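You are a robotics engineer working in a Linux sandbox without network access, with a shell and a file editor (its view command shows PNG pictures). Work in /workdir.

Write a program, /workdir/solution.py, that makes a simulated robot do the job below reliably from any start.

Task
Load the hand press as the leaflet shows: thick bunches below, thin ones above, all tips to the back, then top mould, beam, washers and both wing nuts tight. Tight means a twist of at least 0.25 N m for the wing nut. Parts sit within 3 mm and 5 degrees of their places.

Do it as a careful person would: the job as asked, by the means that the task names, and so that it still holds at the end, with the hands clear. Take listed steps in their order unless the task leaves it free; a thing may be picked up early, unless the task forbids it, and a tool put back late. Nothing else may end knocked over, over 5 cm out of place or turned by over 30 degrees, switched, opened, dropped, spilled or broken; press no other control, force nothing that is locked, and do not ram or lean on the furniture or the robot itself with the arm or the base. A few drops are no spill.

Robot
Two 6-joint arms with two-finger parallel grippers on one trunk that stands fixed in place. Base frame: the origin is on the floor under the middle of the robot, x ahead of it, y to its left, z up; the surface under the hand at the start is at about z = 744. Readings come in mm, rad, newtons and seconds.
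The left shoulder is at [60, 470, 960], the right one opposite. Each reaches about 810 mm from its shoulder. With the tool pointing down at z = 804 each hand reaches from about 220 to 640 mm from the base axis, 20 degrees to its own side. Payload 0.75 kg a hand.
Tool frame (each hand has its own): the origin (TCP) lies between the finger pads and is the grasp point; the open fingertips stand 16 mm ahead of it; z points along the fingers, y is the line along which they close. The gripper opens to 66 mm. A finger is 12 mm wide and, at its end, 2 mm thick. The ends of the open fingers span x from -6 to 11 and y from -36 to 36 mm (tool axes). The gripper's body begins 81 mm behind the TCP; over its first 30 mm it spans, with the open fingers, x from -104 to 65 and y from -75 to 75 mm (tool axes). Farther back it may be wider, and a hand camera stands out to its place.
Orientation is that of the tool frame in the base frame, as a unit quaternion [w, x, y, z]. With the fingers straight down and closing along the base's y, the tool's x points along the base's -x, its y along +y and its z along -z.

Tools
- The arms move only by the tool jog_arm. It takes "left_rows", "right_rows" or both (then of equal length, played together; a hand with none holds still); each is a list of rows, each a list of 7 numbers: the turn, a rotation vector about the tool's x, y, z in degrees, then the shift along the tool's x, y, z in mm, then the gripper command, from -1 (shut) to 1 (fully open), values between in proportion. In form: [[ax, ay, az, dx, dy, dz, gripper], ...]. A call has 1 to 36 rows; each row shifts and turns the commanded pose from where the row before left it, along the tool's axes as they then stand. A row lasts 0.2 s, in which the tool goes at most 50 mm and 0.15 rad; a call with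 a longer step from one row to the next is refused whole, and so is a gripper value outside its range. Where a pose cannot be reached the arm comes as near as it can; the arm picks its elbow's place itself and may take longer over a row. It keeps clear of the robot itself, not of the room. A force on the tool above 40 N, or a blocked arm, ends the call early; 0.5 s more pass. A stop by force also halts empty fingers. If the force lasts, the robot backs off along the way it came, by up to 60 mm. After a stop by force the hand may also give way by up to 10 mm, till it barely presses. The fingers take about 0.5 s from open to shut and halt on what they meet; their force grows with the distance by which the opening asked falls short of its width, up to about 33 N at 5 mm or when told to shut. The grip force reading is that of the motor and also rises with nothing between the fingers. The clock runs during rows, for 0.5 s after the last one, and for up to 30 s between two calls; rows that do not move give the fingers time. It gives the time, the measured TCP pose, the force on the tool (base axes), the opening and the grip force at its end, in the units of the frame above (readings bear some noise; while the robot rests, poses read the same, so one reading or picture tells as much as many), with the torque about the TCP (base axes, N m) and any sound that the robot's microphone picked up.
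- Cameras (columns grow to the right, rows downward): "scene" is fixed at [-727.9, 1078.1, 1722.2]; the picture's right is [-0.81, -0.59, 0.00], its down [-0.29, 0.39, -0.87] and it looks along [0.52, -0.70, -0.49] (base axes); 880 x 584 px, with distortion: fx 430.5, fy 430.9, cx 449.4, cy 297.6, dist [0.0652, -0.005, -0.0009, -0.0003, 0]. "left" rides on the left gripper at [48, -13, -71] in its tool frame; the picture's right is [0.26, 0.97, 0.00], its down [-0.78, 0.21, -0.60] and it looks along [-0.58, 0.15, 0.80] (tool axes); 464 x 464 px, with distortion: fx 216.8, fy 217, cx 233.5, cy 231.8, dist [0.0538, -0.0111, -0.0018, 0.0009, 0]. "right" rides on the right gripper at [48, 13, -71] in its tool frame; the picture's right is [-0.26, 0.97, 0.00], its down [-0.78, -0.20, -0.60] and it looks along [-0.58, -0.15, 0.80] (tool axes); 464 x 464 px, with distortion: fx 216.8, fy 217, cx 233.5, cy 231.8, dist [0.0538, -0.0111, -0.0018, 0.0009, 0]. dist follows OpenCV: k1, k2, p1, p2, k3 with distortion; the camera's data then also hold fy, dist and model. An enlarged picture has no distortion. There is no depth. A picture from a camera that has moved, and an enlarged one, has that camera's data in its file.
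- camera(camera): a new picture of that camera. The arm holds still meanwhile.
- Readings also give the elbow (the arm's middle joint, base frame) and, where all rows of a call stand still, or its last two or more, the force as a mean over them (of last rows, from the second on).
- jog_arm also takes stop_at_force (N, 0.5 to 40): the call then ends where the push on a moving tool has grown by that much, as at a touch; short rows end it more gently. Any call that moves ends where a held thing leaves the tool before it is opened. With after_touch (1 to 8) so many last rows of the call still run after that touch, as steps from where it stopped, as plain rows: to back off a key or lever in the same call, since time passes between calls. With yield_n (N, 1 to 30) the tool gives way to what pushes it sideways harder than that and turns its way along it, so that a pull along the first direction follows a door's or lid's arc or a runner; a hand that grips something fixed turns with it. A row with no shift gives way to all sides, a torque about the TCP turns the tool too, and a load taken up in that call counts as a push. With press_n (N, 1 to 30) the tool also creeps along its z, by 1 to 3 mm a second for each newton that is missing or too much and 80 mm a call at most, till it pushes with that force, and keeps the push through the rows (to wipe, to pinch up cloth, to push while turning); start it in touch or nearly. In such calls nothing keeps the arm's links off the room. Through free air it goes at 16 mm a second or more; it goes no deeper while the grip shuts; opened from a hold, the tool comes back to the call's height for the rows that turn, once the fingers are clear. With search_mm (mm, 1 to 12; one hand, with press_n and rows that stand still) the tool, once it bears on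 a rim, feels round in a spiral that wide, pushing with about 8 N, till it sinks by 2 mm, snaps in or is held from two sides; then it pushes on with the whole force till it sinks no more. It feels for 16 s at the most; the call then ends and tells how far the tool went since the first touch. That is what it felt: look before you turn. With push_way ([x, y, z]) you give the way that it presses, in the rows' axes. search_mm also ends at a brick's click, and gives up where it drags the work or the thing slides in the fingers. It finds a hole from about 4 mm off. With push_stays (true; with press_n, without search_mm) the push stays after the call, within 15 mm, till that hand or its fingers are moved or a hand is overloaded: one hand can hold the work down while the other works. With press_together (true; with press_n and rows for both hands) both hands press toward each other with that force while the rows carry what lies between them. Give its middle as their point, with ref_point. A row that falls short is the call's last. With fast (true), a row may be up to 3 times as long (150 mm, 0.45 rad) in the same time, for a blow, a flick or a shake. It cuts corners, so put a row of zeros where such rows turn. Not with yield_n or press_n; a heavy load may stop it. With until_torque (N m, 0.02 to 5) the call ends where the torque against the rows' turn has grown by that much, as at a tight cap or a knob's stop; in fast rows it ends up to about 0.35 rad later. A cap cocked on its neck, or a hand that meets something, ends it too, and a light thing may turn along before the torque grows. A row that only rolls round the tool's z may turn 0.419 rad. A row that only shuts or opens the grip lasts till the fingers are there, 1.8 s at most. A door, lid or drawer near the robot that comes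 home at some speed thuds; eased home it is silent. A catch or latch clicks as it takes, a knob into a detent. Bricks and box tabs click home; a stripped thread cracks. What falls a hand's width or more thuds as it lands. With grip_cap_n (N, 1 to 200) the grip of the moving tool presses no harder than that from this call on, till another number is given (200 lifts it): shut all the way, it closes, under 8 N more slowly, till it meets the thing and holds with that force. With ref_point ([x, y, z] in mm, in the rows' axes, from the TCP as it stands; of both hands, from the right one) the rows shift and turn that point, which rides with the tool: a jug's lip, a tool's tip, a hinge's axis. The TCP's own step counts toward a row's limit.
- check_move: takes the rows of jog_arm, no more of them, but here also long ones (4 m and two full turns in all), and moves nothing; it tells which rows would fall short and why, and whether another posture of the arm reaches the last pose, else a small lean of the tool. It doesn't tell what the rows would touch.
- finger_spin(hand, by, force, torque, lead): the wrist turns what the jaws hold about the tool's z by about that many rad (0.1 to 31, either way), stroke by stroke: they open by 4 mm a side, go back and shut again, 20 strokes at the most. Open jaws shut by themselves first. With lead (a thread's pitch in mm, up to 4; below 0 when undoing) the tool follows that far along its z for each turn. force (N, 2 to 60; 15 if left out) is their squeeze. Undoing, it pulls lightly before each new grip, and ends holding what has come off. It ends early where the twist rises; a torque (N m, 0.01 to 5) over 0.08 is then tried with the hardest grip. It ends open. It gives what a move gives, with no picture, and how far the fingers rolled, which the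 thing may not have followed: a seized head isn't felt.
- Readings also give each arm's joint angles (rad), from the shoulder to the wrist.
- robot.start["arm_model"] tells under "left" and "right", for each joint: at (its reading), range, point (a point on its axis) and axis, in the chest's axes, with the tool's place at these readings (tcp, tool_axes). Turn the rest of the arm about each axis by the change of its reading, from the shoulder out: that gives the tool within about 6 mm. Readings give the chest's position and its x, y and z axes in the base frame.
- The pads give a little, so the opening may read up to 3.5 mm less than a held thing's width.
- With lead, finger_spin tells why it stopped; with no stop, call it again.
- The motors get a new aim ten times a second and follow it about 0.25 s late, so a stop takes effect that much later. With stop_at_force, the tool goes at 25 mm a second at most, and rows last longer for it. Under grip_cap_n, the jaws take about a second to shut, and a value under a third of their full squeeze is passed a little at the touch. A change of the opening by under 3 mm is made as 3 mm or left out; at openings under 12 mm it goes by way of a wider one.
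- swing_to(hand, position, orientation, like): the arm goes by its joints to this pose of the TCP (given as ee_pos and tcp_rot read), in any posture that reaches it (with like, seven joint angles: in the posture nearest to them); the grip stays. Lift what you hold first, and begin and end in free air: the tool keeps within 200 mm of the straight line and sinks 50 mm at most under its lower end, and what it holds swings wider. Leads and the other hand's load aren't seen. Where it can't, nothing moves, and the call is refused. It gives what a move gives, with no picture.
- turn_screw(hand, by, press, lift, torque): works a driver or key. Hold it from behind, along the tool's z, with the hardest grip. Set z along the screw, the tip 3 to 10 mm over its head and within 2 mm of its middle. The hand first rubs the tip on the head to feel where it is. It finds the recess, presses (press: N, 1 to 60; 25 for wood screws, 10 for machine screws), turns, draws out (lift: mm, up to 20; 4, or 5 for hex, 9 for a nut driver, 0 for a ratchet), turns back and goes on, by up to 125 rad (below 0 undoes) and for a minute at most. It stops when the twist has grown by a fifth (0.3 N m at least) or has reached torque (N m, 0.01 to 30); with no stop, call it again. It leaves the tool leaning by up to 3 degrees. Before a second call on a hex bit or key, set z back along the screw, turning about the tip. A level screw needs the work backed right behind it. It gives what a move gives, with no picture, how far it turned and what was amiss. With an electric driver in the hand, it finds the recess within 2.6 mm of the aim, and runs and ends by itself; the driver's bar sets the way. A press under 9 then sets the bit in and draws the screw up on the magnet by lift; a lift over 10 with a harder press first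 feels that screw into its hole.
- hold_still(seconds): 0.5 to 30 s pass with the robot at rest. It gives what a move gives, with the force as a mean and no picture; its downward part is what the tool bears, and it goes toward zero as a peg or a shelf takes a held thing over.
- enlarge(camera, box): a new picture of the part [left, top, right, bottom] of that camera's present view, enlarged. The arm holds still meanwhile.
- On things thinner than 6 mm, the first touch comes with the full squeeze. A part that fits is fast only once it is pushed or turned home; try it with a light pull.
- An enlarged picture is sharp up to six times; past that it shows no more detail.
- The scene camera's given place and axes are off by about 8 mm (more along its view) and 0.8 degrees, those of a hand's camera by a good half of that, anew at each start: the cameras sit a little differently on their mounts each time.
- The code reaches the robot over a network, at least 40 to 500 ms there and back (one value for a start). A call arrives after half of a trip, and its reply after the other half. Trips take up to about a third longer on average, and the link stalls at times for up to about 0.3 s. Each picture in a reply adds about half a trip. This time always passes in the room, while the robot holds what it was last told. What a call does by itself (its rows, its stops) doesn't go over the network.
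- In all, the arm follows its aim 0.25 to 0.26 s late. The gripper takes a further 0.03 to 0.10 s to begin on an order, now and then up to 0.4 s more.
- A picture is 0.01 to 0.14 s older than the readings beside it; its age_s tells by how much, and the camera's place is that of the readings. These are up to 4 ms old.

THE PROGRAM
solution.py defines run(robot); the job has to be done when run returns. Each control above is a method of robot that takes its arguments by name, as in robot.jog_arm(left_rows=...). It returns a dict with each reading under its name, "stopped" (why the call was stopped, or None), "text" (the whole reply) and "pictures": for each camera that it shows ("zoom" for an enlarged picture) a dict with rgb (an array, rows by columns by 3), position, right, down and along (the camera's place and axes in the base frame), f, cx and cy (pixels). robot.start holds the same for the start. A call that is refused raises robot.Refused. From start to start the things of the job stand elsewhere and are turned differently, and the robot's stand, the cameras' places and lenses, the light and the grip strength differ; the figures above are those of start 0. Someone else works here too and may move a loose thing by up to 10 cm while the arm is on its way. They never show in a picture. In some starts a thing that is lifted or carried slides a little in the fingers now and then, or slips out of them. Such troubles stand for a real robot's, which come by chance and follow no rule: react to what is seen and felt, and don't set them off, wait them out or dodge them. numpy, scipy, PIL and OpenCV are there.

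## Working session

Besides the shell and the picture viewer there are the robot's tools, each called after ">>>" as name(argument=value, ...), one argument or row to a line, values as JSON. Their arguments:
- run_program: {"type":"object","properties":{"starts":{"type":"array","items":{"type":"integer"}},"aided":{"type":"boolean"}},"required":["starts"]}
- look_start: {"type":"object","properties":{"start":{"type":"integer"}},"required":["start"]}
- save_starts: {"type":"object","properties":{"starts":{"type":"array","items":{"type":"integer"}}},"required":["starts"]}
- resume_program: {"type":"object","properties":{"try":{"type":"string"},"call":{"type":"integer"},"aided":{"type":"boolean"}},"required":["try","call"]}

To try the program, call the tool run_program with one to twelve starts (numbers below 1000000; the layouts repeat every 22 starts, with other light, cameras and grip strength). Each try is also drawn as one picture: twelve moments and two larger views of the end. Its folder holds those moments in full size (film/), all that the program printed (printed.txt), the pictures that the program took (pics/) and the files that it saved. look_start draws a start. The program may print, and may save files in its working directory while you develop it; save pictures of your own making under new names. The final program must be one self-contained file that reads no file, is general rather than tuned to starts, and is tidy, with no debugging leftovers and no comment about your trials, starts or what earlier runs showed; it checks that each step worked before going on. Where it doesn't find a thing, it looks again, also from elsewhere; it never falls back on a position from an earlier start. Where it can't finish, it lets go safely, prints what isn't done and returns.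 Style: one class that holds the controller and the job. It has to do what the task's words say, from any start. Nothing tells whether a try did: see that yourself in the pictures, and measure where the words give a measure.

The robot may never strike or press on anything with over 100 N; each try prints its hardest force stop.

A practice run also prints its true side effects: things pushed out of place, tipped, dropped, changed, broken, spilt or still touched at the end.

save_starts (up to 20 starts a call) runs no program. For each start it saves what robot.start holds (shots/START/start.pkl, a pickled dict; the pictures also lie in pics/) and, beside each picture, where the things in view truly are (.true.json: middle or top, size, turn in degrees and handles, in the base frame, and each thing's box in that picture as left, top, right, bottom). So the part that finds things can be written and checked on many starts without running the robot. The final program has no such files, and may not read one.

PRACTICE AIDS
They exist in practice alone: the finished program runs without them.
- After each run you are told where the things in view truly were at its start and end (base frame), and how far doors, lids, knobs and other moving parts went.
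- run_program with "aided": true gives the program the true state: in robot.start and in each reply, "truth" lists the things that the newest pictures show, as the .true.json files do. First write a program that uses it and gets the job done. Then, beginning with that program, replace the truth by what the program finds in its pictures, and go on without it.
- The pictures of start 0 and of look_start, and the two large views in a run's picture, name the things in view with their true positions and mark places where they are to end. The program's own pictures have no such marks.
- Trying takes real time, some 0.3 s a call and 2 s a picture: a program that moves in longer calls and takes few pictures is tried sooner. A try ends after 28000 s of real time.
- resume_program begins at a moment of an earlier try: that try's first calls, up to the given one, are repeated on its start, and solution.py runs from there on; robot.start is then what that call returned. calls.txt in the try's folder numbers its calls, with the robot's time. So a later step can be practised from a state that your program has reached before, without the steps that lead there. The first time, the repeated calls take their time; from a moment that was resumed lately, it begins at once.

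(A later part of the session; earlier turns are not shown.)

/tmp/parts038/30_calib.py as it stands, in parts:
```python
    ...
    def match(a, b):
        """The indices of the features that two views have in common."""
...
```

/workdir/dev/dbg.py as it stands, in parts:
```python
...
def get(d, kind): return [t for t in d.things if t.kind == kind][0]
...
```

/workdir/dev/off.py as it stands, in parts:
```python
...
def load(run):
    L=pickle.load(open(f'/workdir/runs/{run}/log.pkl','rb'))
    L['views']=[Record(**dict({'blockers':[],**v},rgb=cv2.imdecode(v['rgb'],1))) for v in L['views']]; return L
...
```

```bash
cd /workdir/dev && cat parts/40_fit* parts/50_plan* parts/70_grasp*; cat dbg.py build.py t16.py
```

```text
    # ------------------------------------------------------------------ fitting edges

    @staticmethod
    def hidden(points, eye, solids):
        """Which points are hidden from the eye by one of the solids."""
        hidden = np.zeros(len(points), bool)
        for body in solids:
            near = points @ body.planes[:, :3].T + body.planes[:, 3] + 0.4
            far = body.planes[:, :3] @ eye + body.planes[:, 3] + 0.4
            doubtful = ~np.any((near > 0) & (far > 0), 1)
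            if doubtful.any():
                near = near[doubtful]
                share = near / (near - far + 1e-9)
                hidden[doubtful] |= np.where(near > 0, share, 0).max(1) < np.where(far > 0, share, 1).min(1)
        return hidden

    def shown_edges(self, view, thing, pose):
        """The edge samples that a view can show: their places, pixels and outward normals."""
        edges = thing.shape.edges
        points = apply(pose, edges[:, :3])
        along, walls = edges[:, 3:6] @ pose[:3, :3].T, edges[:, 6:9] @ pose[:3, :3].T
        to_eye = view.pose[:3, 3] - points
        points = points + edges[:, 9:] * unit(np.cross(along, to_eye))
        pixels = self.project(view, points)
        normals = unit(self.project(view, points + 0.1 * along) - pixels)[:, ::-1] * [-1, 1]
        face = np.sum(to_eye * walls, 1) <= 0
        wall = np.sum(to_eye * np.cross(walls, along), 1) > 0
        width = np.abs(np.sum((self.project(view, points + walls) - pixels) * normals, 1))
        normals[~face] *= -1
        shown = (face ^ wall) | (face & wall & (width > 3.5 * view.blur) & (not thing.matt))
        shown &= sample(view.free, pixels[None], cv2.INTER_NEAREST)[0] > 0
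        shown[shown] = ~self.hidden(points[shown], view.pose[:3, 3], view.blockers
                                    + placed(thing.shape.solids, pose) + thing.screens)
        return points[shown], pixels[shown], normals[shown]

    def probe(self, view, thing, pose, reach):
        """The picture's contrast across each shown edge, and how the edge moves with the pose."""
        points, pixels, normals = self.shown_edges(view, thing, pose)
        if len(points) < 6:
            return None
        scale = view.focal[0] / np.median((points - view.pose[:3, 3]) @ view.pose[:3, 2])
        span = max(2 * view.blur, reach * scale)
        steps = np.arange(-span - 3 * view.blur, span + 3.1 * view.blur, 0.5 * view.blur)
        line = pixels[:, None] + steps[:, None] * normals[:, None]
        aside = 2 * view.blur * normals[:, None, ::-1] * [-1, 1]
        profile = np.abs(sum(sample(view.light, line + k * aside, cv2.INTER_CUBIC) for k in (-1, 0, 1))) / 3
        shade = 128 * profile / np.sqrt(profile.mean(1, keepdims=True) + 0.01)
        change, trust = shade[:, 6:-3] - shade[:, 3:-6], sample(view.free, line[:, 4:-5]).astype(float)
        if thing.matt:
            tint = np.log(profile + 0.001) @ thing.shape.tint / 2
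            inner, outer, own = tint[:, :-9], tint[:, 9:], np.percentile(tint[:, steps < 0], 80)
            trust *= np.clip((inner - outer) / 0.35, 0, 1) * np.clip(2 - (own - inner) / 0.35, 0, 1)
            change = 3 * change - 2 * change.mean(2, keepdims=True)
        shifts = self.project(view, points[:, None] + 0.1 * np.eye(3)) - pixels[:, None]
        slopes = 10 * np.sum(shifts * normals[:, None], 2)
        return Record(rise=norm(change), trust=trust, steps=(steps[9:] + steps[:-9]) / 2, span=span, scale=scale,
                      slopes=np.hstack([slopes, np.cross(points - pose[:3, 3], slopes)]))

    @staticmethod
    def nearest_edges(probe):
        """How far from each sample the picture has an edge, and whether it has one."""
        rise, steps, inner, trust = probe.rise, probe.steps, probe.rise[:, 1:-1], probe.trust[:, 1:-1]
        peaks = (inner >= rise[:, :-2]) & (inner >= rise[:, 2:]) & (inner > 9) & (trust > 0.3)
        best = 1 + np.argmax(peaks * trust * np.sqrt(inner) * np.exp(-(steps[1:-1] / probe.span) ** 2 / 2), 1)
        before, top, after = (rise[np.arange(len(best)), best + k] for k in (-1, 0, 1))
        fine = (steps[1] - steps[0]) / 2 * (before - after) / np.minimum(before - 2 * top + after, -1e-3)
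        return np.where(peaks.any(1), steps[best] + fine, 0), peaks.any(1)

    def search(self, thing, pose, views, spread, reach=20):
        """The step from a rough pose, in units of its spread, after which most edges meet contrast."""
        probes = [probe for view in views if (probe := self.probe(view, thing, pose, reach))]
        if not probes:
            return np.zeros(6)
        steps, dice = np.linspace(-reach, reach, 81), np.random.default_rng(0)
        merit = np.array([np.interp(steps * p.scale, p.steps, row) for p in probes
                          for row in p.trust / (1 + (25 / (p.rise + 1e-3)) ** 2)])
        chosen = dice.permutation(len(merit))[:600]
        merit, slopes = merit[chosen], np.vstack([p.slopes / p.scale for p in probes])[chosen] @ spread * 40 / reach
        best = np.zeros((1, 6))
        for share in (1, 0.5, 0.25, 0.12, 0.06):
            tries = dice.normal(best[dice.integers(len(best), size=700)], share)
            soft = cv2.GaussianBlur(merit, (0, 1), 3 * share) - 0.5 * cv2.GaussianBlur(merit, (0, 1), 10)
            columns = np.clip(tries @ slopes.T + 40.5, 0, 80).astype(int)
            best = tries[np.argsort(-soft[np.arange(len(soft)), columns].sum(1))[:15]]
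        return best[0]

    def edge_terms(self, view, thing, pose, reach):
        """The normal equations that one view gives for a thing's pose, and how many edges it met."""
        probe = self.probe(view, thing, pose, reach)
        if not probe:
            return Record(stiff=np.zeros((6, 6)), pull=np.zeros(6), met=0, shown=0)
        miss, found = self.nearest_edges(probe)
        weight = found / (1 + (2.5 * miss / probe.span) ** 2) / (0.5 + 0.2 * probe.scale) ** 2
        return Record(stiff=probe.slopes.T * weight @ probe.slopes, pull=probe.slopes.T * weight @ miss,
                      met=np.sum(found & (np.abs(miss) < probe.span / 2)), shown=len(miss))

    def fit(self, thing, pose, views, spread, reaches=(3, 2, 1, 1), first=np.zeros(6)):
        """Moves a pose till a thing's edges lie on those in the views.

        `spread` says how far the pose may be off. The result holds the pose, the share of the
        shown edges that were met, their number, and the covariance of the pose.
        """
        state = np.r_[first, np.zeros(6 * len(views))]
        for reach in reaches:
            stiff, pull, met, shown = np.eye(len(state)), -state, 0, 0
            for k, view in enumerate(views):
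                link = spread @ np.eye(6, len(state))
                ray = pose[:3, 3] - view.pose[:3, 3]
                link[:, 6 * k + 6:6 * k + 12] = lever(ray) * VIEW_SPREAD
                link[:3, 6 * k + 6:6 * k + 9] += RANGE_SPREAD * np.outer(ray, unit(ray))
                terms = self.edge_terms(view, thing, moved(pose, *np.split(link @ state, 2)), reach)
                stiff, pull = stiff + link.T @ terms.stiff @ link, pull + link.T @ terms.pull
                met, shown = met + terms.met, shown + terms.shown
            state += np.linalg.solve(stiff, pull)
        return Record(pose=moved(pose, *np.split(spread @ state[:6], 2)), share=met / max(shown, 1), met=met,
                      merit=met - 2 * (shown - met), doubt=spread @ np.linalg.inv(stiff)[:6, :6] @ spread.T)

    def anchor(self, view):
        """Lines a view up on the press and what is stacked on it."""
        spread, start, state = 4 * VIEW_SPREAD, view.pose, np.zeros(6)
        stack = [thing for thing in self.of_kind(*LAYERS) if thing.done]
        for thing in stack:
            thing.screens = self.obstacles([thing])
        for reach in (3, 2, 1, 1):
            stiff, pull = np.diag(spread ** -2), -state / spread ** 2
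            for thing in stack:
                terms = self.edge_terms(view, thing, thing.pose, reach)
                link = -lever(thing.pose[:3, 3] - start[:3, 3])
                stiff, pull = stiff + link.T @ terms.stiff @ link, pull + link.T @ terms.pull
            state += np.linalg.solve(stiff, pull)
            view.pose = moved(start, *np.split(state, 2))

    def best_fit(self, thing, poses, views, spread, reach=12):
        """The best fit at or near any of some rough poses."""
        starts = [(poses[0], np.zeros(6)), *((pose, self.search(thing, pose, views, spread, reach)) for pose in poses)]
        return max((self.fit(thing, pose, views, spread, first=first) for pose, first in starts), key=lambda fit: fit.merit)

    # ------------------------------------------------------------------ keeping clear

    def obstacles(self, skip=()):
        return [body for thing in self.things if thing not in skip
                for body in placed(thing.shape.solids, thing.pose)]

    def surroundings(self, hand):
        """All that an arm has to keep clear of."""
        return self.obstacles([self.arms[hand].held]) + self.arm_solids(OTHER[hand])

    @staticmethod
    def clearance(points, obstacles, enough=40.0):
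        """How near the points come to the obstacles."""
        gaps = ([body.bounds for body in obstacles] - np.r_[points.max(0), -points.min(0)]).max(1)
        for k in np.argsort(gaps):
            if gaps[k] > max(enough, 0):
                break
            enough = min(enough, distance(obstacles[k], points).min())
        return enough

    @staticmethod
    def hand_solids(tool, opening):
        return [*placed([FINGER], tool @ frame(Y * opening / 2)),
                *placed([FINGER], tool @ frame(-Y * opening / 2, np.diag([1, -1, 1]))), *placed(PALM, tool)]

    @staticmethod
    def fingers(opening):
        finger = FINGER_SKIN + Y * opening / 2
        return np.vstack([finger, finger * [1, -1, 1]])

    def arm_solids(self, hand):
        _, points, axes = self.chain(hand, self.arms[hand].q)
        along = unit(points[3] - points[2])
        forearm = frame(points[2], np.column_stack([np.cross(axes[2], along), axes[2], along]))
        return self.hand_solids(self.tool(hand), self.opening(hand)) + placed([FOREARM_SOLID], forearm)

    def arm_room(self, hand, q, opening, obstacles):
        """The free room round an arm. Its bulky parts need more of it than its fingers."""
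        tool = self.tool_at(hand, q)
        read, joints, _ = self.chain(hand, q)
        fingers, palm = apply(tool, self.fingers(opening)), apply(tool, PALM_SKIN)
        rods = apply(inverse(tool) @ self.press.pose, RODS)
        rods[:, 1] = np.abs(rods[:, 1])
        return min(self.clearance(rods - Y * opening / 2, [FINGER]) - 10, self.clearance(rods, PALM) - 11,
                   self.clearance(fingers, obstacles), 3 * (fingers[:, 2].min() - self.table),
                   self.clearance(palm, obstacles) - 4, palm[:, 2].min() - self.table - 4,
                   distance(PLATFORM, apply(read, np.vstack([PALM_SKIN, self.fingers(opening)]))).min() - 8,
                   self.clearance(np.linspace(*joints[2:4], 7), obstacles, 90) - 50,
                   norm(palm[:, :2] - joints[0, :2]).min() - 85)

    def travel_room(self, hand, q, obstacles):
        """The free room round an arm and what it holds."""
        arm = self.arms[hand]
        least = self.arm_room(hand, q, max(arm.grip, self.opening(hand)), obstacles)
        if arm.held:
            load = apply(self.tool_at(hand, q) @ arm.hold, arm.held.shape.skin)
            least = min(least, self.clearance(load, [*obstacles, PLATFORM]), load[:, 2].min() - self.table)
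        return least

    def raised(self, hand, q, rise):
        """Joint angles with the tool that much higher, drawn in where the reach needs it."""
        tool = self.tool_at(hand, q)
        inward = unit((self.arms[hand].shoulder - tool[:3, 3]) * [1, 1, 0])
        for draw in (0, 0.25, 0.5, 1):
            higher = self.solve(hand, moved(tool, rise * (Z + draw * inward)), q[4])
            if higher is not None and np.abs(higher - q).max() < 1.2:
                return higher
        return q

    def exits(self, hand, q):
        """Postures by way of which an arm may leave this one: raised, backed off or drawn in."""
        tool = self.tool_at(hand, q)
        ways = unit(np.array([self.arms[hand].shoulder - tool[:3, 3], -tool[:3, 2], -X]) * [1, 1, 0])
        shifts = [up * Z + back for up in (15, 55, 110, 180) for back in (0 * Z, *(55 * ways), *(130 * ways))]
        exits = self.solve_all(hand, np.array([moved(tool, shift) for shift in shifts]), q[4])
        return exits[np.abs(exits - q).max(1) < 1.6]

    def low_stops(self, hand, start, goal):
        """Postures between two others that keep a held thing low and the same way up."""
        hold = self.arms[hand].hold
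        a, b = (self.tool_at(hand, q) @ hold for q in (start, goal))
        heights = (min(a[2, 3], b[2, 3]) + 30, self.table + ROD_TOP + 45)
        poses = np.vstack([frame((*place, height)) @ turns(Z, range(0, 360, 24)) @ frame(rotation=b[:3, :3])
                           for place in np.linspace(a[:2, 3], b[:2, 3], 4) for height in heights])
        stops = np.vstack([self.solve_all(hand, poses @ inverse(hold), flex) for flex in (1, -1)])
        return stops[self.strain(hand, stops) < 20]

    def burden(self, hand, stops):
        """What it costs to carry a thing from each stop to each other: tilted, high, or raised at a far reach."""
        arm, sign = self.arms[hand], -SIDE[hand]
        tools = np.array([self.tool_at(hand, q) for q in stops])
        places = (tools @ arm.hold)[:, :3, 3]
        excess = np.maximum([self.overload(hand, tool, arm.load, place) for tool, place in zip(tools, places)], 0)
        cost = (0.1 * np.maximum(excess, excess[:, None]) * np.maximum(stops[:, None, 1] - stops[:, 1], 0)
                + np.maximum(places[:, 2] - self.table - 180, 0) / 60)
        for share in (0.25, 0.5, 0.75, 1):
            q = (share * stops + (1 - share) * stops[:, None]).reshape(-1, 6)
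            up = Rotation.from_euler("ZYZ", q[:, 3:] * (sign, 1, sign)).apply(arm.hold[:3, 2])
            upright = up[:, 2] * np.cos(q[:, 1] + q[:, 2]) - up[:, 0] * np.sin(q[:, 1] + q[:, 2])
            cost += 2 * arm.load * (arm.held.kind in LAYERS) * (1 - upright.reshape(cost.shape))
        return cost

    def route(self, hand, goal):
        """A short path through free air to these joint angles, slower where it is tight."""
        arm, start, obstacles = self.arms[hand], self.arms[hand].q, self.surroundings(hand)
        ends = [(self.chain(hand, q)[0], self.travel_room(hand, q, obstacles)) for q in (start, goal)]
        folded = [np.r_[q[0], -0.3, bend, q[3:]] for q in np.linspace(start, goal, 3) for bend in (1.2, 1.8)]
        stops = np.vstack([start, goal, self.exits(hand, start), self.exits(hand, goal), folded,
                           *(self.low_stops(hand, start, goal) if arm.held else ())])
        costs = 0.1 + norm((stops - stops[:, None]) * (1, 1, 0.7, 0.4, 0.4, 0.3))
< truncated lines 249-297 >
...not self.parked(hand):
            self.travel(hand, np.r_[PARKED[:5], np.clip(self.arms[hand].q[5], -1.5, 1.5)])

    def face(self, hand, thing, range_, side=Z, near=None):
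        """Turns a hand's camera on a thing, with a free line of sight and as nearly from the given side as it can."""
        arm, obstacles, fars = self.arms[hand], self.surroundings(hand), np.array([1, 1.25, 1.6, 2.1])
        poses = np.vstack([frame(thing.middle) @ LOOKS @ frame((0.24 * far - 48, 0, 71 - far))
                           for far in (range_ + thing.shape.size) * fars])
        q, eyes = self.solve_all(hand, poses, 1), (poses @ self.mount(hand))[:, :3, 3]
        costs = (5 * norm(unit(eyes - thing.middle) - unit(side)) + 3 * np.repeat(fars, len(LOOKS)) + self.ill_fated(poses) / 4
                 + 0.3 * self.strain(hand, q) + 0.3 * np.abs(q - (arm.q if near is None else near)).sum(1))
        top = apply(thing.pose, thing.shape.skin[::1 + len(thing.shape.skin) // 30])
        top[:, 2] = top[:, 2].max()
        screens, best, least, arm.grip = [PLATFORM, *self.obstacles([thing])], None, np.inf, OPEN
        for k in np.argsort(costs):
            if not costs[k] < least:
                break
            room = self.travel_room(hand, q[k], obstacles)
            cost = costs[k] + max(30 - room, 0) / 3 + 20 * max(self.hidden(top, eyes[k], screens).mean() - 0.15, 0)
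            if room > 12 and cost < least:
                best, least = q[k], cost
        if best is None:
            raise Trouble(f"no hand can look at the {thing.kind}")
        self.travel(hand, best)

    # ------------------------------------------------------------------ planning grasps

    def strain(self, hand, q):
        """How awkward postures are: near a joint's limit, stretched out, or with a straight wrist."""
        low, high = self.arms[hand].limits.T
        margins = np.c_[q - low, high - q, q[:, 2] - 0.36, np.abs(q[:, 4]) - 0.15] - 0.01
        strain = np.sum(20 * np.exp(-margins / 0.06), 1) + 4 * np.maximum(1.1 - q[:, 2], 0) ** 2
        return np.where(margins.min(1) > 0, strain, np.inf)

    def ill_fated(self, tools):
        """A cost for poses of the tool that are like those at which this step has gone wrong."""
        return sum(12 * np.exp(-np.sum(((tools - tool) * (2, 2, 2, 1 / 70)) ** 2, (-2, -1))) for tool in self.mishaps)

    def overload(self, hand, tools, weight, place):
        """By how much (N mm) the shoulder falls short of raising a weight at a place, from each pose of the tool."""
        shoulder = self.arms[hand].shoulder[:2]
        return (ARM_WEIGHT * norm((tools @ (0, 0, -150, 1))[..., :2] - shoulder) + weight * norm(place[:2] - shoulder)
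                - SHOULDER_TORQUE)

    def on_rods(self, shape, pose):
        """Whether a thing at this pose has a rod in or under its hole."""
        return any(norm(np.abs(apply(inverse(self.press.pose) @ pose, hole)[:2]) - (ROD_X[1], 0)) < 5 for hole in shape.holes)

    def threaded(self, thing):
        """Whether a thing hangs on the rods by all its holes."""
        holes = apply(inverse(self.press.pose) @ thing.pose, thing.shape.holes)
        return len(holes) and np.all((norm(np.abs(holes[:, :2]) - (ROD_X[1], 0)) < 4) & (holes[:, 2] < ROD_TOP - 0.5))

    def station(self, shape, pose, goal=False, cost=0.0, slant=0.0):
        """A pose of a thing, with the cost of coming down on it by each hand, hold, twin and wrist bend."""
        rise = max(HOVER, self.on_rods(shape, pose) * (self.table + ROD_TOP + 15 - pose[2, 3]))
        poses = pose @ (turns(Z, range(0, 360, 10)) if goal and len(shape.holes) == 1 else shape.twins)
        tools, drop = poses @ np.array([hold.pose for hold in shape.holds])[:, None], goal * shape.drop
        tools = slanted(tools, slant)
        upright = (tools[..., 2, 2] < -0.3) & (np.abs(tools[..., 2, 1]) < 0.65)
        costs, tools = np.full((2, *upright.shape, 2), np.inf), tools[upright]
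        for (h, hand), (f, flex) in product(enumerate(HANDS), enumerate((1, -1))) if len(tools) else ():
            q, over = (self.solve_all(hand, frame(up * Z) @ tools, flex) for up in (min(drop, 6), rise))
            stretch = 30 * (1 + goal) * np.exp((0.5 + 0.04 * shape.weight - np.minimum(q, over)[:, 2]) / 0.11)
            stretch += 0.03 * np.maximum(self.overload(hand, tools, shape.weight, pose[:3, 3]), 0) + self.ill_fated(tools)
            costs[h, ..., f][upright] = np.where(np.abs(over - q).max(1) < 1.2, 20 * tools[:, 2, 1] ** 2 + stretch
                                                 + np.maximum(self.strain(hand, q), self.strain(hand, over)), np.inf)
        costs += cost + CRAMP + np.array([hold.cost if hold.firm or not goal else np.inf for hold in shape.holds])[:, None, None]
        return Record(poses=poses, slant=slant, goal=goal, rise=rise, drop=drop, costs=costs.reshape(2 * len(shape.holds), -1), ways={})

    def check_way(self, shape, station, grip, option, obstacles):
        """Adds to the cost of one way down to a station what its lack of room comes to."""
        hand, hold = HANDS[grip // len(shape.holds)], shape.holds[grip % len(shape.holds)]
        pose, flex = station.poses[option // 2], (1, -1)[option % 2]
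        tool, wide = slanted(pose @ hold.pose, station.slant), hold.wide + 30 * abs(station.slant)
        over, room = self.solve(hand, moved(tool, station.rise * Z), flex), -np.inf
        for drop in range(0, station.drop + 1, 2):
            q = self.solve(hand, moved(tool, (drop + hold.sink) * Z), flex)
            if q is not None:
                room = self.arm_room(hand, q, wide, obstacles)
                if room > 0.5 or room < drop - station.drop - 2:
                    break
        if room > -BITE and q is not None:
            room = min(room, *(self.arm_room(hand, k, wide, obstacles) for k in ((q + over) / 2, over)))
        station.costs[grip, option] += 6 / (room + BITE) + 0.3 * drop - CRAMP if room > -BITE else np.inf
        station.ways[grip, option] = Record(hand=hand, hold=hold, pose=pose, over=over, drop=drop, wide=wide,
                                            rise=station.rise, slant=station.slant, goal=station.goal)

    def cheapest(self, thing, stations, limit):
        """The first pick and put of the cheapest chain of moves from the first station to the last."""
        obstacles, last = self.obstacles([thing]), len(stations) - 1
        least = np.array([station.costs.min(1) for station in stations])
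        while True:
            spent, legs = np.r_[0, np.full(last, np.inf)], [[] for _ in stations]
            for _ in range(3):
                holding = spent[:, None] + least
                arriving = holding.min(0) + least + REGRASP
                grips, origins = arriving.argmin(1), holding.argmin(0)
                legs = [legs[origins[grip]] + [(origins[grip], grip), (k, grip)]
                        if arriving[k, grip] < spent[k] else legs[k] for k, grip in enumerate(grips)]
                spent = np.minimum(spent, arriving.min(1))
            if spent[last] > limit:
                return None
            steps = [(k, grip, stations[k].costs[grip].argmin()) for k, grip in legs[last]]
            if all((grip, option) in stations[k].ways for k, grip, option in steps):
                pick, put = (stations[k].ways[grip, option] for k, grip, option in steps[:2])
                return Record(pick=pick, put=put, cost=spent[last])
            for k, grip, option in steps:
                if (grip, option) not in stations[k].ways:
                    self.check_way(thing.shape, stations[k], grip, option, obstacles)
                    least[k, grip] = stations[k].costs[grip].min()

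    def resting_places(self, thing):
        """Stations at which a thing can be laid down to be taken anew: in free grooves, on the top mould and on the bench."""
        shape, obstacles, stations = thing.shape, self.obstacles([thing]), []
        if thing.kind in BUNCHES and not self.middle.done:
            others = self.obstacles([thing, self.middle])
            poses = [self.middle.pose @ frame((x, 0, 31)) @ turn for x in GROOVE_X for turn in turns(Z, (0, 180))]
            stations = [self.station(shape, pose) for pose in poses if self.clearance(apply(pose, shape.skin), others) > 5]
        if thing.kind == "beam":
            stations = [self.station(shape, self.top.pose @ frame((x, -55, 34))) for x in (-20, 0, 20)]
        outline, places = shape.skin[::1 + len(shape.skin) // 300], self.bench_grid(20).reshape(-1, 3)[:, :2]
        places = np.vstack([thing.pose[:2, 3], places[self.on_bench(np.c_[places, 0 * places[:, 0]], 40)]])
        for hub, tilt, yaw in product((thing.pose[:2, 3], *HUBS), shape.tilts, range(0, 1 if thing.kind == "washer" else 360, 30)):
            turn = self.press.pose[:3, :3] @ rot_z(np.radians(yaw)) @ rot_x(tilt)
            height = self.table - (shape.skin @ turn[2]).min()
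            poses = (frame((*place, height), turn) for place in places[np.argsort(norm(places - hub))[:80]])
            free = (pose for pose in poses if self.clearance(apply(pose, outline), obstacles, 15) > 14
                    and self.on_bench(apply(pose, outline), 10).all())
            stations += [self.station(shape, pose, cost=2) for pose in islice(free, 1)]
        return stations

    def plan(self, thing, goal):
        """The next pick and put that bring a thing towards a goal, by way of resting places if need be.

        A small thing that cannot well be taken squarely is taken at a slant, and turns as the fingers shut.
        """
        start, end = self.station(thing.shape, thing.pose), self.station(thing.shape, goal, True)
        if move := self.cheapest(thing, [start, end], 3 * REGRASP):
            return move
        onward = [*self.resting_places(thing), end]
        move = self.cheapest(thing, [start, *onward], 20 * REGRASP)
        if thing.kind in SMALL and not (move and move.cost < 5 * REGRASP):
            for slant in (0.2, -0.2, 0.4, -0.4, 0.6, -0.6):
                start = self.station(thing.shape, thing.pose, cost=15 + 20 * abs(slant), slant=slant)
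                move = self.cheapest(thing, [start, *onward], move.cost if move else 20 * REGRASP) or move
        return move


import pickle, time, traceback, base64, zlib
np.set_printoptions(precision=2, suppress=True, linewidth=200)
class Dbg(PressLoader):
    def __init__(s, robot, state=None):
        s.ncall = 0; s.log = []; s.vlog = []; s.txt = open('log.txt', 'w'); s.marks = {}; s.fits = []
        if state is None: super().__init__(robot)
        else:
            s.__dict__.update(pickle.loads(zlib.decompress(base64.b64decode(state)))); s.robot = robot; unpack(s)
    def call(s, name, **k):
        t = time.time(); r = super().call(name, **k); s.ncall += 1
        s.log.append(dict(n=s.ncall, name=name, k={a: b for a, b in k.items() if 'rows' not in a}, wall=time.time() - t, r={a: b for a, b in r.items() if a not in ('pictures', 'text')}, q={h: s.arms[h].q.copy() for h in HANDS}, cmd={h: s.arms[h].command.copy() for h in HANDS}))
        if r.get('stopped'): s.say('STOPPED', r['stopped'])
        odd = {a: b for a, b in r.items() if not a.startswith(('left_', 'right_', 'chest', 'clock', 'truth', 'text', 'pictures', 'stop', 'taken')) and 'joints allow' not in a}
        if odd and name != 'enlarge': s.say('ODD', odd)
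        if 'truth' in r: s.truth = r['truth']
        return r
    def make_view(s, hand, picture):
        v = super().make_view(hand, picture); v.n = s.ncall
        d = {a: b for a, b in v.__dict__.items() if a not in ('light', 'free')}; d['rgb'] = cv2.imencode('.jpg', v.rgb, [cv2.IMWRITE_JPEG_QUALITY, 96, cv2.IMWRITE_JPEG_SAMPLING_FACTOR, cv2.IMWRITE_JPEG_SAMPLING_FACTOR_444])[1]; d['things'] = [(t.kind, t.pose.copy()) for t in s.things]; s.vlog.append(d); return v
    def refit(s, thing, views, *a, **k):
        f = super().refit(thing, views, *a, **k); s.fits.append(([v.n for v in views], thing.kind, f.pose)); return f
    def say(s, *a): print('[%d %.0fs]' % (s.ncall, s.reading['clock']), *[round(float(x), 2) if isinstance(x, float) else x for x in a], file=s.txt, flush=True)
    def mark(s, name):
        D = {k: v for k, v in s.__dict__.items() if k not in ('robot', 'log', 'vlog', 'txt', 'marks', 'fits')}
        s.marks[name] = pickle.dumps(pack(D)); s.say('MARK', name)
        if name == str(globals().get('LAST')): raise SystemError('last')
    def finish(s, **extra):
        pickle.dump(dict(log=s.log, views=s.vlog, marks=s.marks, fits=s.fits, start=s.robot.start, **extra), open('log.pkl', 'wb'))
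def session(robot, body):
    d = Dbg(robot, STATE)
    if STATE is not None:
        d.reading = dict(robot.start)
    try: body(d)
    except Exception: d.say(traceback.format_exc()); print(traceback.format_exc()[-80:])
    d.finish()
def mm(g): return (g * np.repeat([1, 1000], 3)).round(1)
def show(T): return np.r_[T[:3, 3], np.degrees(heading(T[:3, 0])), T[:2, 2] * 1000].round(1)

def pack(D):
    T = D['things']; ix = lambda v: ('#', T.index(v)) if isinstance(v, Thing) else v
    D = {k: ix(v) for k, v in D.items()}; D['things'] = [{k: ix(v) for k, v in vars(t).items() if k not in ('shape', 'screens')} for t in T]
    D['arms'] = {h: Record(**{k: ix(v) for k, v in vars(a).items()}) for h, a in D['arms'].items()}; return D
def unpack(s):
    s.mishaps=[]
    T = [Thing(t['kind'], t['pose']) for t in s.things]
    for t, u in zip(T, s.things): t.__dict__.update(u)
    s.things = T
    for o in [s, *T, *s.arms.values()]:
        for k, v in list(vars(o).items()):
            if isinstance(v, tuple) and len(v) == 2 and isinstance(v[0], str) and v[0] == '#': setattr(o, k, T[v[1]])
def get(d, kind): return [t for t in d.things if t.kind == kind][0]
def ball(c, r): return np.array(c) + r * np.r_[np.eye(3), -np.eye(3)]
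def lag(d, h='left'): a = d.arms[h]; T, p, x = d.chain(h, a.q); return (np.linalg.solve(np.vstack([np.cross(x, T[:3, 3] - p).T, x.T]), gap(T, a.command)) * 1000).round(0)
def tell(d, name): d.say([(t['centre'], t['yaw'], t['tilt']) for t in getattr(d, 'truth', []) if name in t['name']])
def state(d, tag, h='left'): d.say(tag, d.tool(h)[:3, 3] - Z * d.table, 'open', d.opening(h), d.reading[h + '_grasp_force'], 'lag', lag(d, h), 'F', d.reading[h + '_wrist_force'], d.reading[h + '_ft_torque'])
import sys,glob,pickle,zlib,base64
def source(): return ''.join(open(f).read() for f in sorted(glob.glob('/workdir/dev/parts/*.py')))
if __name__=='__main__':
    s=source()
    if len(sys.argv)>1:
        s+=open('/workdir/dev/dbg.py').read()+'\nSTATE=None\n'
        if len(sys.argv)>2:
            m=pickle.load(open(f'/workdir/runs/{sys.argv[2]}/log.pkl','rb'))['marks'][sys.argv[3]]
            s+='STATE=%r\n'%base64.b64encode(zlib.compress(m)); print('resume at call',pickle.loads(m)['ncall'])
        s+=open(sys.argv[1]).read()
    compile(s,'solution.py','exec'); open('/workdir/solution.py','w').write(s)
LAST=99
def run(robot): session(robot,Dbg.run)
```

```bash
cd /workdir/dev && sed -n 104,165p parts/50_plan.py; cat parts/60_survey.py; cat ed.py tr lg lr; cat s1.py
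```

```text
    def route(self, hand, goal):
        """A short path through free air to these joint angles, slower where it is tight."""
        arm, start, obstacles = self.arms[hand], self.arms[hand].q, self.surroundings(hand)
        ends = [(self.chain(hand, q)[0], self.travel_room(hand, q, obstacles)) for q in (start, goal)]
        folded = [np.r_[q[0], -0.3, bend, q[3:]] for q in np.linspace(start, goal, 3) for bend in (1.2, 1.8)]
        stops = np.vstack([start, goal, self.exits(hand, start), self.exits(hand, goal), folded,
                           *(self.low_stops(hand, start, goal) if arm.held else ())])
        costs = 0.1 + norm((stops - stops[:, None]) * (1, 1, 0.7, 0.4, 0.4, 0.3))
        costs += self.burden(hand, stops) if arm.held else 0

        def clear(q, care):
            tool = self.chain(hand, q)[0]
            needs = (min(room - 2, 0.7 * room) + 0.15 * care * norm(gap(end, tool) * np.repeat([1, 50], 3))
                     for end, room in ends)
            return self.travel_room(hand, q, obstacles) >= min(25 * care, *needs)

        @cache
        def passable(a, b, care):
            line = np.linspace(stops[a], stops[b], 2 * self.row_count(hand, stops[a], stops[b]) + 1)
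            return all(clear(q, care) for q in np.random.default_rng(0).permutation(line))

        for care in (1, 0.3):
            lengths = np.where([clear(q, care) for q in stops], costs, np.inf)
            while (before := dijkstra(lengths, indices=0, return_predecessors=True)[1])[1] >= 0:
                path, k = [], 1
                while k and passable(before[k], k, care):
                    path, k = self.joint_line(hand, stops[before[k]], stops[k]) + path, before[k]
                if not k:
                    return [q for a, b in zip([start, *path], path) for q in np.linspace(
                        a, b, 3 if self.travel_room(hand, (a + b) / 2, obstacles) < 20 else 2)[1:]]
                lengths[before[k], k] = np.inf
        raise Trouble("no free way for the arm")

    def travel(self, hand, goal):
        """Takes an arm through free air to these joint angles. If it is stuck, it rises for the next attempt."""
        try:
            self.persist(hand, lambda: self.route(hand, goal), rest=1)
        except Trouble:
            self.mishaps.append(self.tool_at(hand, goal))
            if not self.arms[hand].held:
                self.lift(hand)
            raise

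    def lift(self, hand):
        arm = self.arms[hand]
        goal = self.raised(hand, arm.q, HOVER)
        self.persist(hand, lambda: self.joint_line(hand, arm.q, goal), rest=1)

    def nearer_hand(self, place):
        return min(HANDS, key=lambda hand: norm(self.arms[hand].shoulder - place))

    def parked(self, hand):
        return np.abs(self.arms[hand].q - PARKED)[:5].max() < 0.1

    def park(self, hand):
        """Takes an arm out of the other one's way."""
        if not self.parked(hand):
            self.travel(hand, np.r_[PARKED[:5], np.clip(self.arms[hand].q[5], -1.5, 1.5)])

    def face(self, hand, thing, range_, side=Z, near=None):
        """Turns a hand's camera on a thing, with a free line of sight and as nearly from the given side as it can."""
        arm, obstacles, fars = self.arms[hand], self.surroundings(hand), np.array([1, 1.25, 1.6, 2.1])

    # ------------------------------------------------------------------ the survey

    def look_round(self):
        """Pictures of the whole table from both hands."""
        views = []
        for hand in HANDS if self.things else ():
            self.park(hand)
            self.arms[hand].grip = OPEN
        for k in range(len(SURVEY)):
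            goals = {hand: arm.survey[k] for hand, arm in self.arms.items()}
            count = max(self.row_count(hand, self.arms[hand].q, goals[hand]) for hand in HANDS)
            self.follow({hand: self.joint_line(hand, self.arms[hand].q, goals[hand], count)
                         for hand in HANDS}, rest=2)
            views += [self.look(hand) for hand in HANDS]
        return views

    def take_stock(self, views):
        seen = self.sightings(views)
        self.calibrate(views, seen, np.repeat([20, 8, 3, 1, 0.6], 5))
        for view in views:
            view.free = self.past_fingers(view)
        for kind in LAYERS:
            thing = Thing(kind, None)
            pose = self.find_flat(thing, views, grid(*REACH, 5, self.table + 22)).pose
            if not self.things:
                self.table = pose[2, 3]
            thing.pose = level(pose, self.table)
            self.things.append(thing)
        self.calibrate(views, seen, [0.6] * 6, self.things)
        self.middle, self.press, self.top, self.beam = self.things
        self.press.done = True
        for kind in ("leaflet", "board", "rack", "rack"):
            places = self.bench_grid(6)
            if kind == "leaflet":
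                places = grid((0, -400), (500, 400), 6, 6) + self.press.pose[:3, 3]
            thing = Thing(kind, None)
            thing.pose = level(self.find_flat(thing, views, places).pose, self.table)
            self.things.append(thing)
        self.middle.pose = self.right_way_round(self.middle, self.middle.pose, views)
        for kind, count in SMALL.items():
            fits = self.find_small(Thing(kind, None), views, self.bench_grid(2.5), count)
            self.things += [Thing(kind, fit.pose) for fit in fits[:count]]

    def right_way_round(self, thing, pose, views):
        """A mould's pose, told from its half turn by the grooves' tips or by the word on its front."""
        def lettering(pose):
            shades = tone(self.top_view(views, apply(pose, grid((24, -65), (62, -40), 1, 18))))
            return shades[13:].mean() - shades[:9].mean()

        def tips(pose):
            return self.fit(thing, pose, self.nearest_views(views, pose[:3, 3]), leeway(ROUGH) / 5, (1, 1)).share

        return max(pose @ turns(Z, (0, 180)), key=lettering if thing.kind == "top mould" else tips)
def sub(f,a,b,n=1):
    p='/workdir/dev/'+(f if f.endswith('.py') else __import__('glob').glob('parts/'+f+'*',root_dir='/workdir/dev')[0]); s=open(p).read()
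    assert s.count(a)>=1 and (n==0 or s.count(a)==n),(f,a[:60],s.count(a)); open(p,'w').write(s.replace(a,b))
def method(f,name,new):
    """replace a method (or top-level function) by new text"""
    import re,glob
    p=glob.glob('/workdir/dev/parts/'+f+'*')[0]; s=open(p).read()
    m=re.search(r'^( *)(@\w+\n *)?def %s\(.*?(?=^\n+\1\S|^\n+\S|\Z)'%name,s,re.S|re.M); assert m,name
    open(p,'w').write(s[:m.start()]+(new.strip('\n')+'\n' if new else '')+s[m.end()+(0 if new else 1):])
#!/bin/bash
# tr run : troubles in brief (first N)
/workdir/dev/lg $1 "^\[" | awk '/MARK/{m=$3} /inspect/{k=$3 $4} /TROUBLE/{t=$0; sub(/.*TROUBLE /,"",t); sub(/stopped in row /,"r",t); sub(/ \(.*hand\): /," ",t); sub(/the held thing left the tool/,"SLIP",t); printf "%s %s after %s: %s; ", $1, substr(k,1,7), last, t; if(++n>='${N:-8}') exit} !/STOPPED|TROUBLE/{last=$2} END{print ""}'
#!/bin/bash
# lg run [grep pattern] : compact log
grep -E "${2:-.}" /workdir/runs/$1/log.txt | grep -v "stops so far" | sed -E 's/ +/ /g; s/\[ /[/g; s/ \]/]/g; s/\. / /g; s/\.\]/]/g; s/ [0-9]+s\]/]/; s/-0 /0 /g; s/ \(the readings.*//; s/; the commanded.*//; s/the force on the tool passed its limit//' | cut -c1-${W:-150}
#!/bin/bash
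/workdir/dev/lg $1 | awk -F'[][]' "\$2>=$2 && \$2<=$3"
"""s1.py run n_first n_last nmissed : replays a seek with the logged views lo..hi"""
from off import *
run=sys.argv[1]; lo,hi=map(int,sys.argv[2:4]); L=load(run); V=[v for v in L['views'] if lo<=v.n<=hi]; d,_=scene(L,V[0].n); V=[d.prepare(v) for v in V]
k,p=[(k,p) for n,k,p in L['fits'] if V[0].n in n][0]; th=min(d.of_kind(k),key=lambda t:norm(t.pose[:3,3]-p[:3,3])); print([v.n for v in V][:5],k,show(th.pose).round())
th.screens=d.obstacles([th,*d.of_kind('rack','board')]); d.face=lambda *a:0; d.look=lambda h:V[-1]; d.look_round=lambda:V[-1:]; t0=time.time()
d.seek('left',th,[th.pose[:3,3]]+[np.zeros(3)]*(len(V)>4),V[:-1]); print(show(th.pose).round(),'%.0fs'%(time.time()-t0))
off=truth(d,L)[0]['centre']-L['start']['truth'][0]['centre']
print(sorted({(int(norm((t['centre']+off-th.middle)[:2])),*map(int,t['centre']+off),t['yaw'],t.get('tilt')) for e in L['log'] if lo<=e['n']<=hi for t in e['r'].get('truth',[]) if k in t['name']})[:1],th.middle)
N=d.nearest_views(V,th.middle,3); print([round(d.fit(th,th.pose,[v],d.looseness(th)).share,2) for v in N]); mosaic([overlay(d,v,[(th,th.pose)],400/len(v.rgb)) for v in N],3)
```

```bash
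cd /workdir/dev && for s in 1 19 15; do echo "== $s"; N=12 ./tr 041_start$s | cut -c1-1100; ./lg 041_start$s "MARK 1[4-9]" | tr '\n' ' '; echo; done
```

```text
== 1
[327] thinbun after hover: the thin bunch has moved; [743] wingnut after tip: the hand is held up; [744] wingnut after tip: r4  at 40 N; [832] wingnut after inspect: the wing nut is nowhere to be seen; [916] wingnut after inspect: the wing nut is nowhere to be seen; [1007] wingnut after inspect: the wing nut is nowhere to be seen; [1095] wingnut after inspect: the wing nut is nowhere to be seen; [1184] wingnut after inspect: the wing nut is nowhere to be seen; 
[573] MARK 14 [603] MARK 15 [630] MARK 16 [677] MARK 17 
== 19
[149] thickbu after SEAT: the thick bunch is not in its place; [629] washer1 after lower: the washer has slipped out; [720] washer0 after inspect: the washer is nowhere to be seen; [810] washer0 after inspect: the washer is nowhere to be seen; [898] washer0 after inspect: the washer is nowhere to be seen; [983] washer0 after inspect: the washer is nowhere to be seen; [1067] washer0 after inspect: the washer is nowhere to be seen; [1156] washer0 after inspect: the washer is nowhere to be seen; 
[513] MARK 14 [545] MARK 15 [576] MARK 16 
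== 15
[291] thickbu after shut: r13 SLIP; [582] thinbun after SEAT: the thin bunch is not in its place; [619] topmoul after shut: r9 SLIP; [639] topmoul after shut: r3 SLIP; [911] wingnut after lower: the wing nut has slipped out; [1001] wingnut after inspect: the wing nut is nowhere to be seen; [1090] wingnut after inspect: the wing nut is nowhere to be seen; [1175] wingnut after inspect: the wing nut is nowhere to be seen; [1259] wingnut after inspect: the wing nut is nowhere to be seen; [1346] wingnut after inspect: the wing nut is nowhere to be seen; [1434] wingnut after inspect: the wing nut is nowhere to be seen; 
[682] MARK 14 [722] MARK 15 [751] MARK 16 [778] MARK 17 [881] MARK 18 
```

```bash
cd /workdir/dev && W=170 ./lr 041_start1 678 760; echo; W=170 ./lr 041_start19 577 640; echo; W=170 ./lr 041_start15 882 915
```

```text
[683] inspect wing nut 0.91 176 [1.35 0.4 0.39] 0.66 41.69
[683] plan left 65.41 False [0 7.28 26.3] [603.1 265.8 732.6 10.5 -2.7 -1.6]
[686] hover 0.81 55 [-0.26 -0.06 -1.23] [21.13 -0.25]
[690] at grasp [1.06 0.78 -0.61 0 0 -0]
[691] shut 49.3 33.1
[695] at put 0 [0 1 0.3 -1.5 -1.6 4.5] [20.88 -0.02]
[701] inspect wing nut 0.91 174 [-0.17 0.9 0.4] 0.56 52.02
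[701] plan left 16.04 True [-0.43 0 21.32] [429 333.4 732.1 -123.7 -9.3 6.7]
[704] hover 0.91 82 [0.58 -0.19 0.4] [-27.93 -0.94]
[706] at grasp [0.06 0.09 -0.78 0 0 -0]
[707] shut 18.7 33.1
[711] swing 0.95 [-1 0.8 13 0.1 2.3 0.6] [-16.2, 12.0, -0.9] 18.7
[714] hold 0.79 73 [1.6 0.2 -2 -6.7 -8.7 6.5] [0.6 0.4 0.6 5.7 7.5 2.8]
[716] over [-0.3 -0.6 3.2 -1.3 1.2 2.7]
[717] lower 127.0 [0 -0.8 131.4 2.7 -1.2 -3.7] [1.1, -2.9, 9.3]
[719] hold 0.85 69 [0.4 -0.1 0.1 -11.2 118.2 1.7] [0.9 0.5 0.8 6.1 8.5 2.8]
[719] tip [-0.2 -1 0.1 -28.9 113.2 -1]
[726] hold 0.39 26 [6.8 0.7 -3.6 -31.9 253.7 59.9] [1 0.6 0.8 11.6 15.4 4.5]
[727] STOPPED stopped in row 2 (left hand):  at 40 N
[731] STOPPED stopped in row 2 (left hand):  at 40 N
[736] STOPPED stopped in row 2 (left hand):  at 43 N
[738] over [-5.9 -2.8 0.4 9.2 14.4 -1.6]
[739] lower 127.0 [-5.6 -2.9 131.2 14.3 5 -5.6] [-24.6, 7.4, 18.9]
[741] hold 0.54 35 [3.6 0.7 -5 -6.5 173.2 -13] [1 0.6 0.5 9.3 10.7 4.4]
[741] tip [-11.5 -4.5 0.8 -54.9 164.4 -5.3]
[743] TROUBLE the hand is held up
[744] STOPPED stopped in row 4 (left hand):  at 40 N
[744] TROUBLE stopped in row 4 (left hand):  at 40 N
[752] inspect wing nut 0.27 49 [7.9 0.29 1] 0.59 49.05
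[758] inspect wing nut 0.33 56 [5.04 -10.41 -3.23] 0.61 48.63

[582] inspect washer 1.0 53 [-0.81 -0.12 -0.35] 0.54 47.3
[582] plan left 37.93 False [7.1 0 12.77] [321.7 246.9 746.9 0 -7.4 -1.1]
[585] hover 0.9 27 [-0.08 0.27 0.12] [13.08 -0.25]
[589] at grasp [-1.39 0.82 -0.96 0 0 -0]
[590] shut 28.9 30.9
[597] at put 0 [-0.1 -1.9 3.9 -4.1 -5.1 -4.2] [14.37 0.06]
[605] inspect washer 1.0 76 [-0.8 -1.3 0.12] 0.49 55.05
[605] plan right 17.9 True [-0.87 0 15.82] [377.9 7.4 731.2 151.2 0.9 -0.9]
[608] hover 1.0 28 [0.31 0.28 0.05] [-28.02 0.05]
[611] at grasp [0.72 1.5 2.61 0.01 0 -0]
[612] shut 28.5 31.0
[617] hold 0.87 41 [-0.4 -0.3 0.7 -0.9 3.7 -0.3] [0.4 0.3 0.4 10 9 20]
[620] over [-0.4 -0.4 2 -2.8 4 0.5]
[621] lower 127.0 [3.3 1.7 130.2 7.8 -12.8 2.6] [6.7, 5.4, 6.8]
[622] lower 124.0 [2.8 1.6 128.1 7.7 -14.8 -6.5] [-0.1, -0.5, 4.5]
[629] TROUBLE the washer has slipped out
[636] inspect washer 0.41 28 [2.67 0.63 5.26] 0.61 43.51

[885] inspect wing nut 0.9 170 [0.16 0.43 0.6] 0.54 52.34
[885] plan left 16.81 True [8.08 0 15.06] [260.9 647.1 751.1 -95.6 4.2 8]
[888] hover 0.62 50 [-1.3 -0.37 -1.27] [42.6 0.29]
[892] at grasp [-0.23 -0.38 -0.91 0 0 -0]
[893] shut 18.9 28.0
[897] swing 0.15 [2.4 0.1 15 -3 -1.8 5.9] [10.8, -8.6, -4.5] 13.8
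[900] hold 0.38 41 [1.5 -1 -3.5 32.3 36.1 -8.1] [0.3 0.3 0.5 10.5 12 5.3]
[908] over [-0.7 1.1 2.3 -0.2 -1.2 0.6]
[909] lower 127.0 [0.6 0.3 133.3 -2.9 -6.6 1.3] [-4.9, 4.7, 13.8]
[911] TROUBLE the wing nut has slipped out
```

```bash
cd /workdir/dev && cat > h1.py <<'E'
import glob,re,pickle,collections,numpy as np,sys
sh=collections.defaultdict(list); op=collections.defaultdict(list); dv=collections.defaultdict(list)
for r in sorted(glob.glob('/workdir/runs/038_*')+glob.glob('/workdir/runs/04*_*')):
    try: L=pickle.load(open(r+'/log.pkl','rb'))
    except Exception as e: continue
    E={e['n']:e for e in L['log']}; kind=None; held=None
    for l in open(r+'/log.txt'):
        m=re.match(r'\[(\d+) \d+s\] (\S+) ?(.*)',l)
        if not m: continue
        n,w,rest=int(m[1]),m[2],m[3]
        if w=='inspect': kind=re.match(r'[a-z ]+',rest)[0].strip()
        if w=='plan': hand=rest.split()[0]
        if w=='shut': held=float(rest.split()[0])
        if w=='hold': sh[kind].append(float(rest.split()[0])); dv[kind].append(E[n]['r'].get(hand+'_opening',E[n-2]['r'].get(hand+'_opening',np.nan))-held)
        if w=='at' and rest.startswith('put'): held=None
        if w=='TROUBLE' and held and ('left the tool' in rest or 'slipped' in rest):
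            k=n
            while hand+'_opening' not in E[k]['r']: k-=1
            op[kind].append(E[k]['r'][hand+'_opening']); held=None
for k in sh: print(k,len(sh[k]),'share',np.sort(sh[k])[:7],np.median(sh[k]),'\n   dopen',np.sort(dv[k])[[0,1,2,3,-2,-1]].round(1),'after slip',op[k])
E
./py h1.py
```

```text
thick bunch 144 share [0.44 0.48 0.48 0.52 0.53 0.53 0.54] 0.68 
   dopen [-0.4 -0.3 -0.3 -0.2  0.2  0.3] after slip [0.0, 0.2, 0.0, 0.0, 0.0, 0.0, 0.0]
middle mould 22 share [0.82 0.9  0.9  0.91 0.91 0.92 0.92] 0.935 
   dopen [-0.3 -0.3  0.   0.   0.   0. ] after slip [0.0, 0.0, 0.0, 0.0, 0.0, 0.0, 0.0, 0.0, 0.0]
thin bunch 128 share [0.38 0.4  0.42 0.5  0.53 0.54 0.54] 0.785 
   dopen [-0.3 -0.3 -0.2 -0.2  0.2  0.3] after slip [0.0, 0.0]
top mould 22 share [0.9  0.9  0.91 0.91 0.91 0.91 0.92] 0.95 
   dopen [0.  0.  0.  0.  0.  0.2] after slip [0.0, 0.0, 0.0, 0.0, 0.0]
beam 22 share [0.86 0.9  0.91 0.91 0.92 0.93 0.93] 0.95 
   dopen [-0.2  0.   0.   0.   0.   0. ] after slip []
washer 46 share [0.57 0.72 0.76 0.82 0.84 0.85 0.86] 0.94 
   dopen [-4.7 -1.7 -1.6 -0.3  0.   0.3] after slip [1.7]
wing nut 97 share [0.38 0.39 0.54 0.61 0.79 0.8  0.8 ] 0.9 
   dopen [-5.1 -3.5 -3.3 -1.6  0.   0.2] after slip [3.0, 0.0, 3.0, 3.0, 0.0, 3.1, 0.0, 2.9]
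```

```bash
cd /workdir/dev && cat > h2.py <<'E'
import glob,re,pickle,collections,numpy as np,sys
for r in sorted(glob.glob('/workdir/runs/038_*')+glob.glob('/workdir/runs/04*_*')):
    try: L=pickle.load(open(r+'/log.pkl','rb'))
    except Exception as e: continue
    E={e['n']:e for e in L['log']}; kind=None; held=None
    for l in open(r+'/log.txt'):
        m=re.match(r'\[(\d+) \d+s\] (\S+) ?(.*)',l)
        if not m: continue
        n,w,rest=int(m[1]),m[2],m[3]
        if w=='inspect': kind=re.match(r'[a-z ]+',rest)[0].strip()
        if w=='plan': hand=rest.split()[0]
        if w=='hover': lean=rest.split('[')[2].split()[0]
        if w=='at' and rest.startswith('grasp'): dz=rest.split('[')[1].split()[2]
        if w=='shut': held=float(rest.split()[0]); n0=n; ev={}
        if held: ev.setdefault(n,w[:2])
        if held and (w=='TROUBLE' or w=='at' and rest.startswith('put')):
            if kind in('wing nut','washer'):
                o=[(ev.get(k,''),E[k]['r'][hand+'_opening']) for k in range(n0,n+1) if hand+'_opening' in E[k]['r']]
                if abs(o[-1][1]-held)>1.5: print(r[-11:],n0,kind[:4],lean,dz,' '.join('%s%.0f'%x for x in o),rest[:22] if w=='TROUBLE' else '')
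            held=None
E
./py h2.py
```

```text
038_start10 821 wing 14.7 -0.95 sh19 19 19 19 sw19 19 19 19 19 19 ov19 lo19 19 19 sw16 
038_start10 979 wing -48.95 -0.77 sh18 18 18 18 sw18 18 18 18 18 18 18 ov18 lo17 17 sw15 
038_start11 808 wing -55.37 -0.61 sh17 17 17 17 17 17 sw17 17 17 17 17 ST17 17 17 17 17 ov16 lo3 the wing nut has slipp
038_start12 748 wash 34.72 1.1 sh29 29 27 27 27 27 27 27 27 27 ov27 lo27 lo27 
038_start12 1182 wing -49.2 -0.21 sh18 18 18 18 sw18 18 18 18 18 18 18 18 18 ov18 lo18 18 18 18 18 18 17 ST0 stopped in row 4 (righ
038_start18 940 wing -48.25 -0.01 sh18 17 16 16 sw16 16 16 16 16 16 16 16 16 16 ov16 lo16 16 16 16 16 16 ov16 lo16 16 16 16 16 16 16 16 16 16 ov16 lo16 16 16 16 16 ov16 lo3 the wing nut has slipp
/038_start4 734 wash 6.5 0.68 sh28 28 27 27 27 27 27 27 27 27 27 ov27 lo27 lo27 
/038_start4 994 wing -56.25 -0.69 sh18 18 18 18 sw18 18 18 ov18 lo17 17 sw16 
/038_start6 760 wing 7.64 -0.27 sh19 19 17 17 sw17 17 17 ov17 lo17 17 17 sw17 
/038_start6 853 wing 40.19 -0.11 sh20 20 20 20 20 sw20 20 ov20 lo19 19 sw18 
/041_start0 855 wing 30.93 0.81 sh18 18 18 18 sw18 18 18 18 18 18 ov18 lo18 18 sw16 
/041_start1 707 wing -27.93 -0.78 sh19 19 19 19 sw19 19 19 ov19 lo19 16 16 16 16 15 ST15 15 15 15 ST15 15 15 15 15 ST15 15 ov15 lo15 15 TR15 the hand is held up
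041_start12 824 wing 41.61 0.43 sh19 19 18 18 sw18 18 18 ov18 lo17 17 sw17 
041_start12 1122 wing -49.01 -0.93 sh18 18 18 18 sw18 18 18 18 ov17 lo17 17 3 sw3 
041_start15 893 wing 42.6 -0.91 sh19 14 14 14 sw14 14 14 14 14 14 14 14 14 ov3 lo3 the wing nut has slipp
041_start16 667 wing -22.03 -0.93 sh19 19 18 18 sw18 18 18 ov18 lo18 18 16 sw16 
041_start17 953 wing -48.9 -0.13 sh18 18 18 18 18 sw18 18 18 18 18 18 18 ov18 lo18 18 sw16 
041_start18 676 wash 42.26 4.34 sh31 26 26 26 26 26 26 26 26 ov26 lo26 lo26 
041_start18 705 wing 34.85 -0.02 sh19 19 19 19 19 sw19 19 19 19 18 18 18 18 18 18 ov18 lo18 ST0 stopped in row 6 (left
041_start19 612 wash -28.02 2.61 sh28 28 28 28 28 28 ov28 lo28 lo28 2 2 2 2 2 the washer has slipped
/041_start3 711 wing -34.81 0. sh18 3 3 3 sw3 3 the wing nut has slipp
/041_start8 731 wing -49.31 -0.08 sh18 18 18 18 sw18 18 18 18 18 18 ov18 lo18 18 18 18 18 18 18 18 18 ov18 lo18 ST0 stopped in row 8 (left
/041_start8 1961 wing -35.31 0.56 sh18 3 3 3 sw3 3 the wing nut has slipp
```

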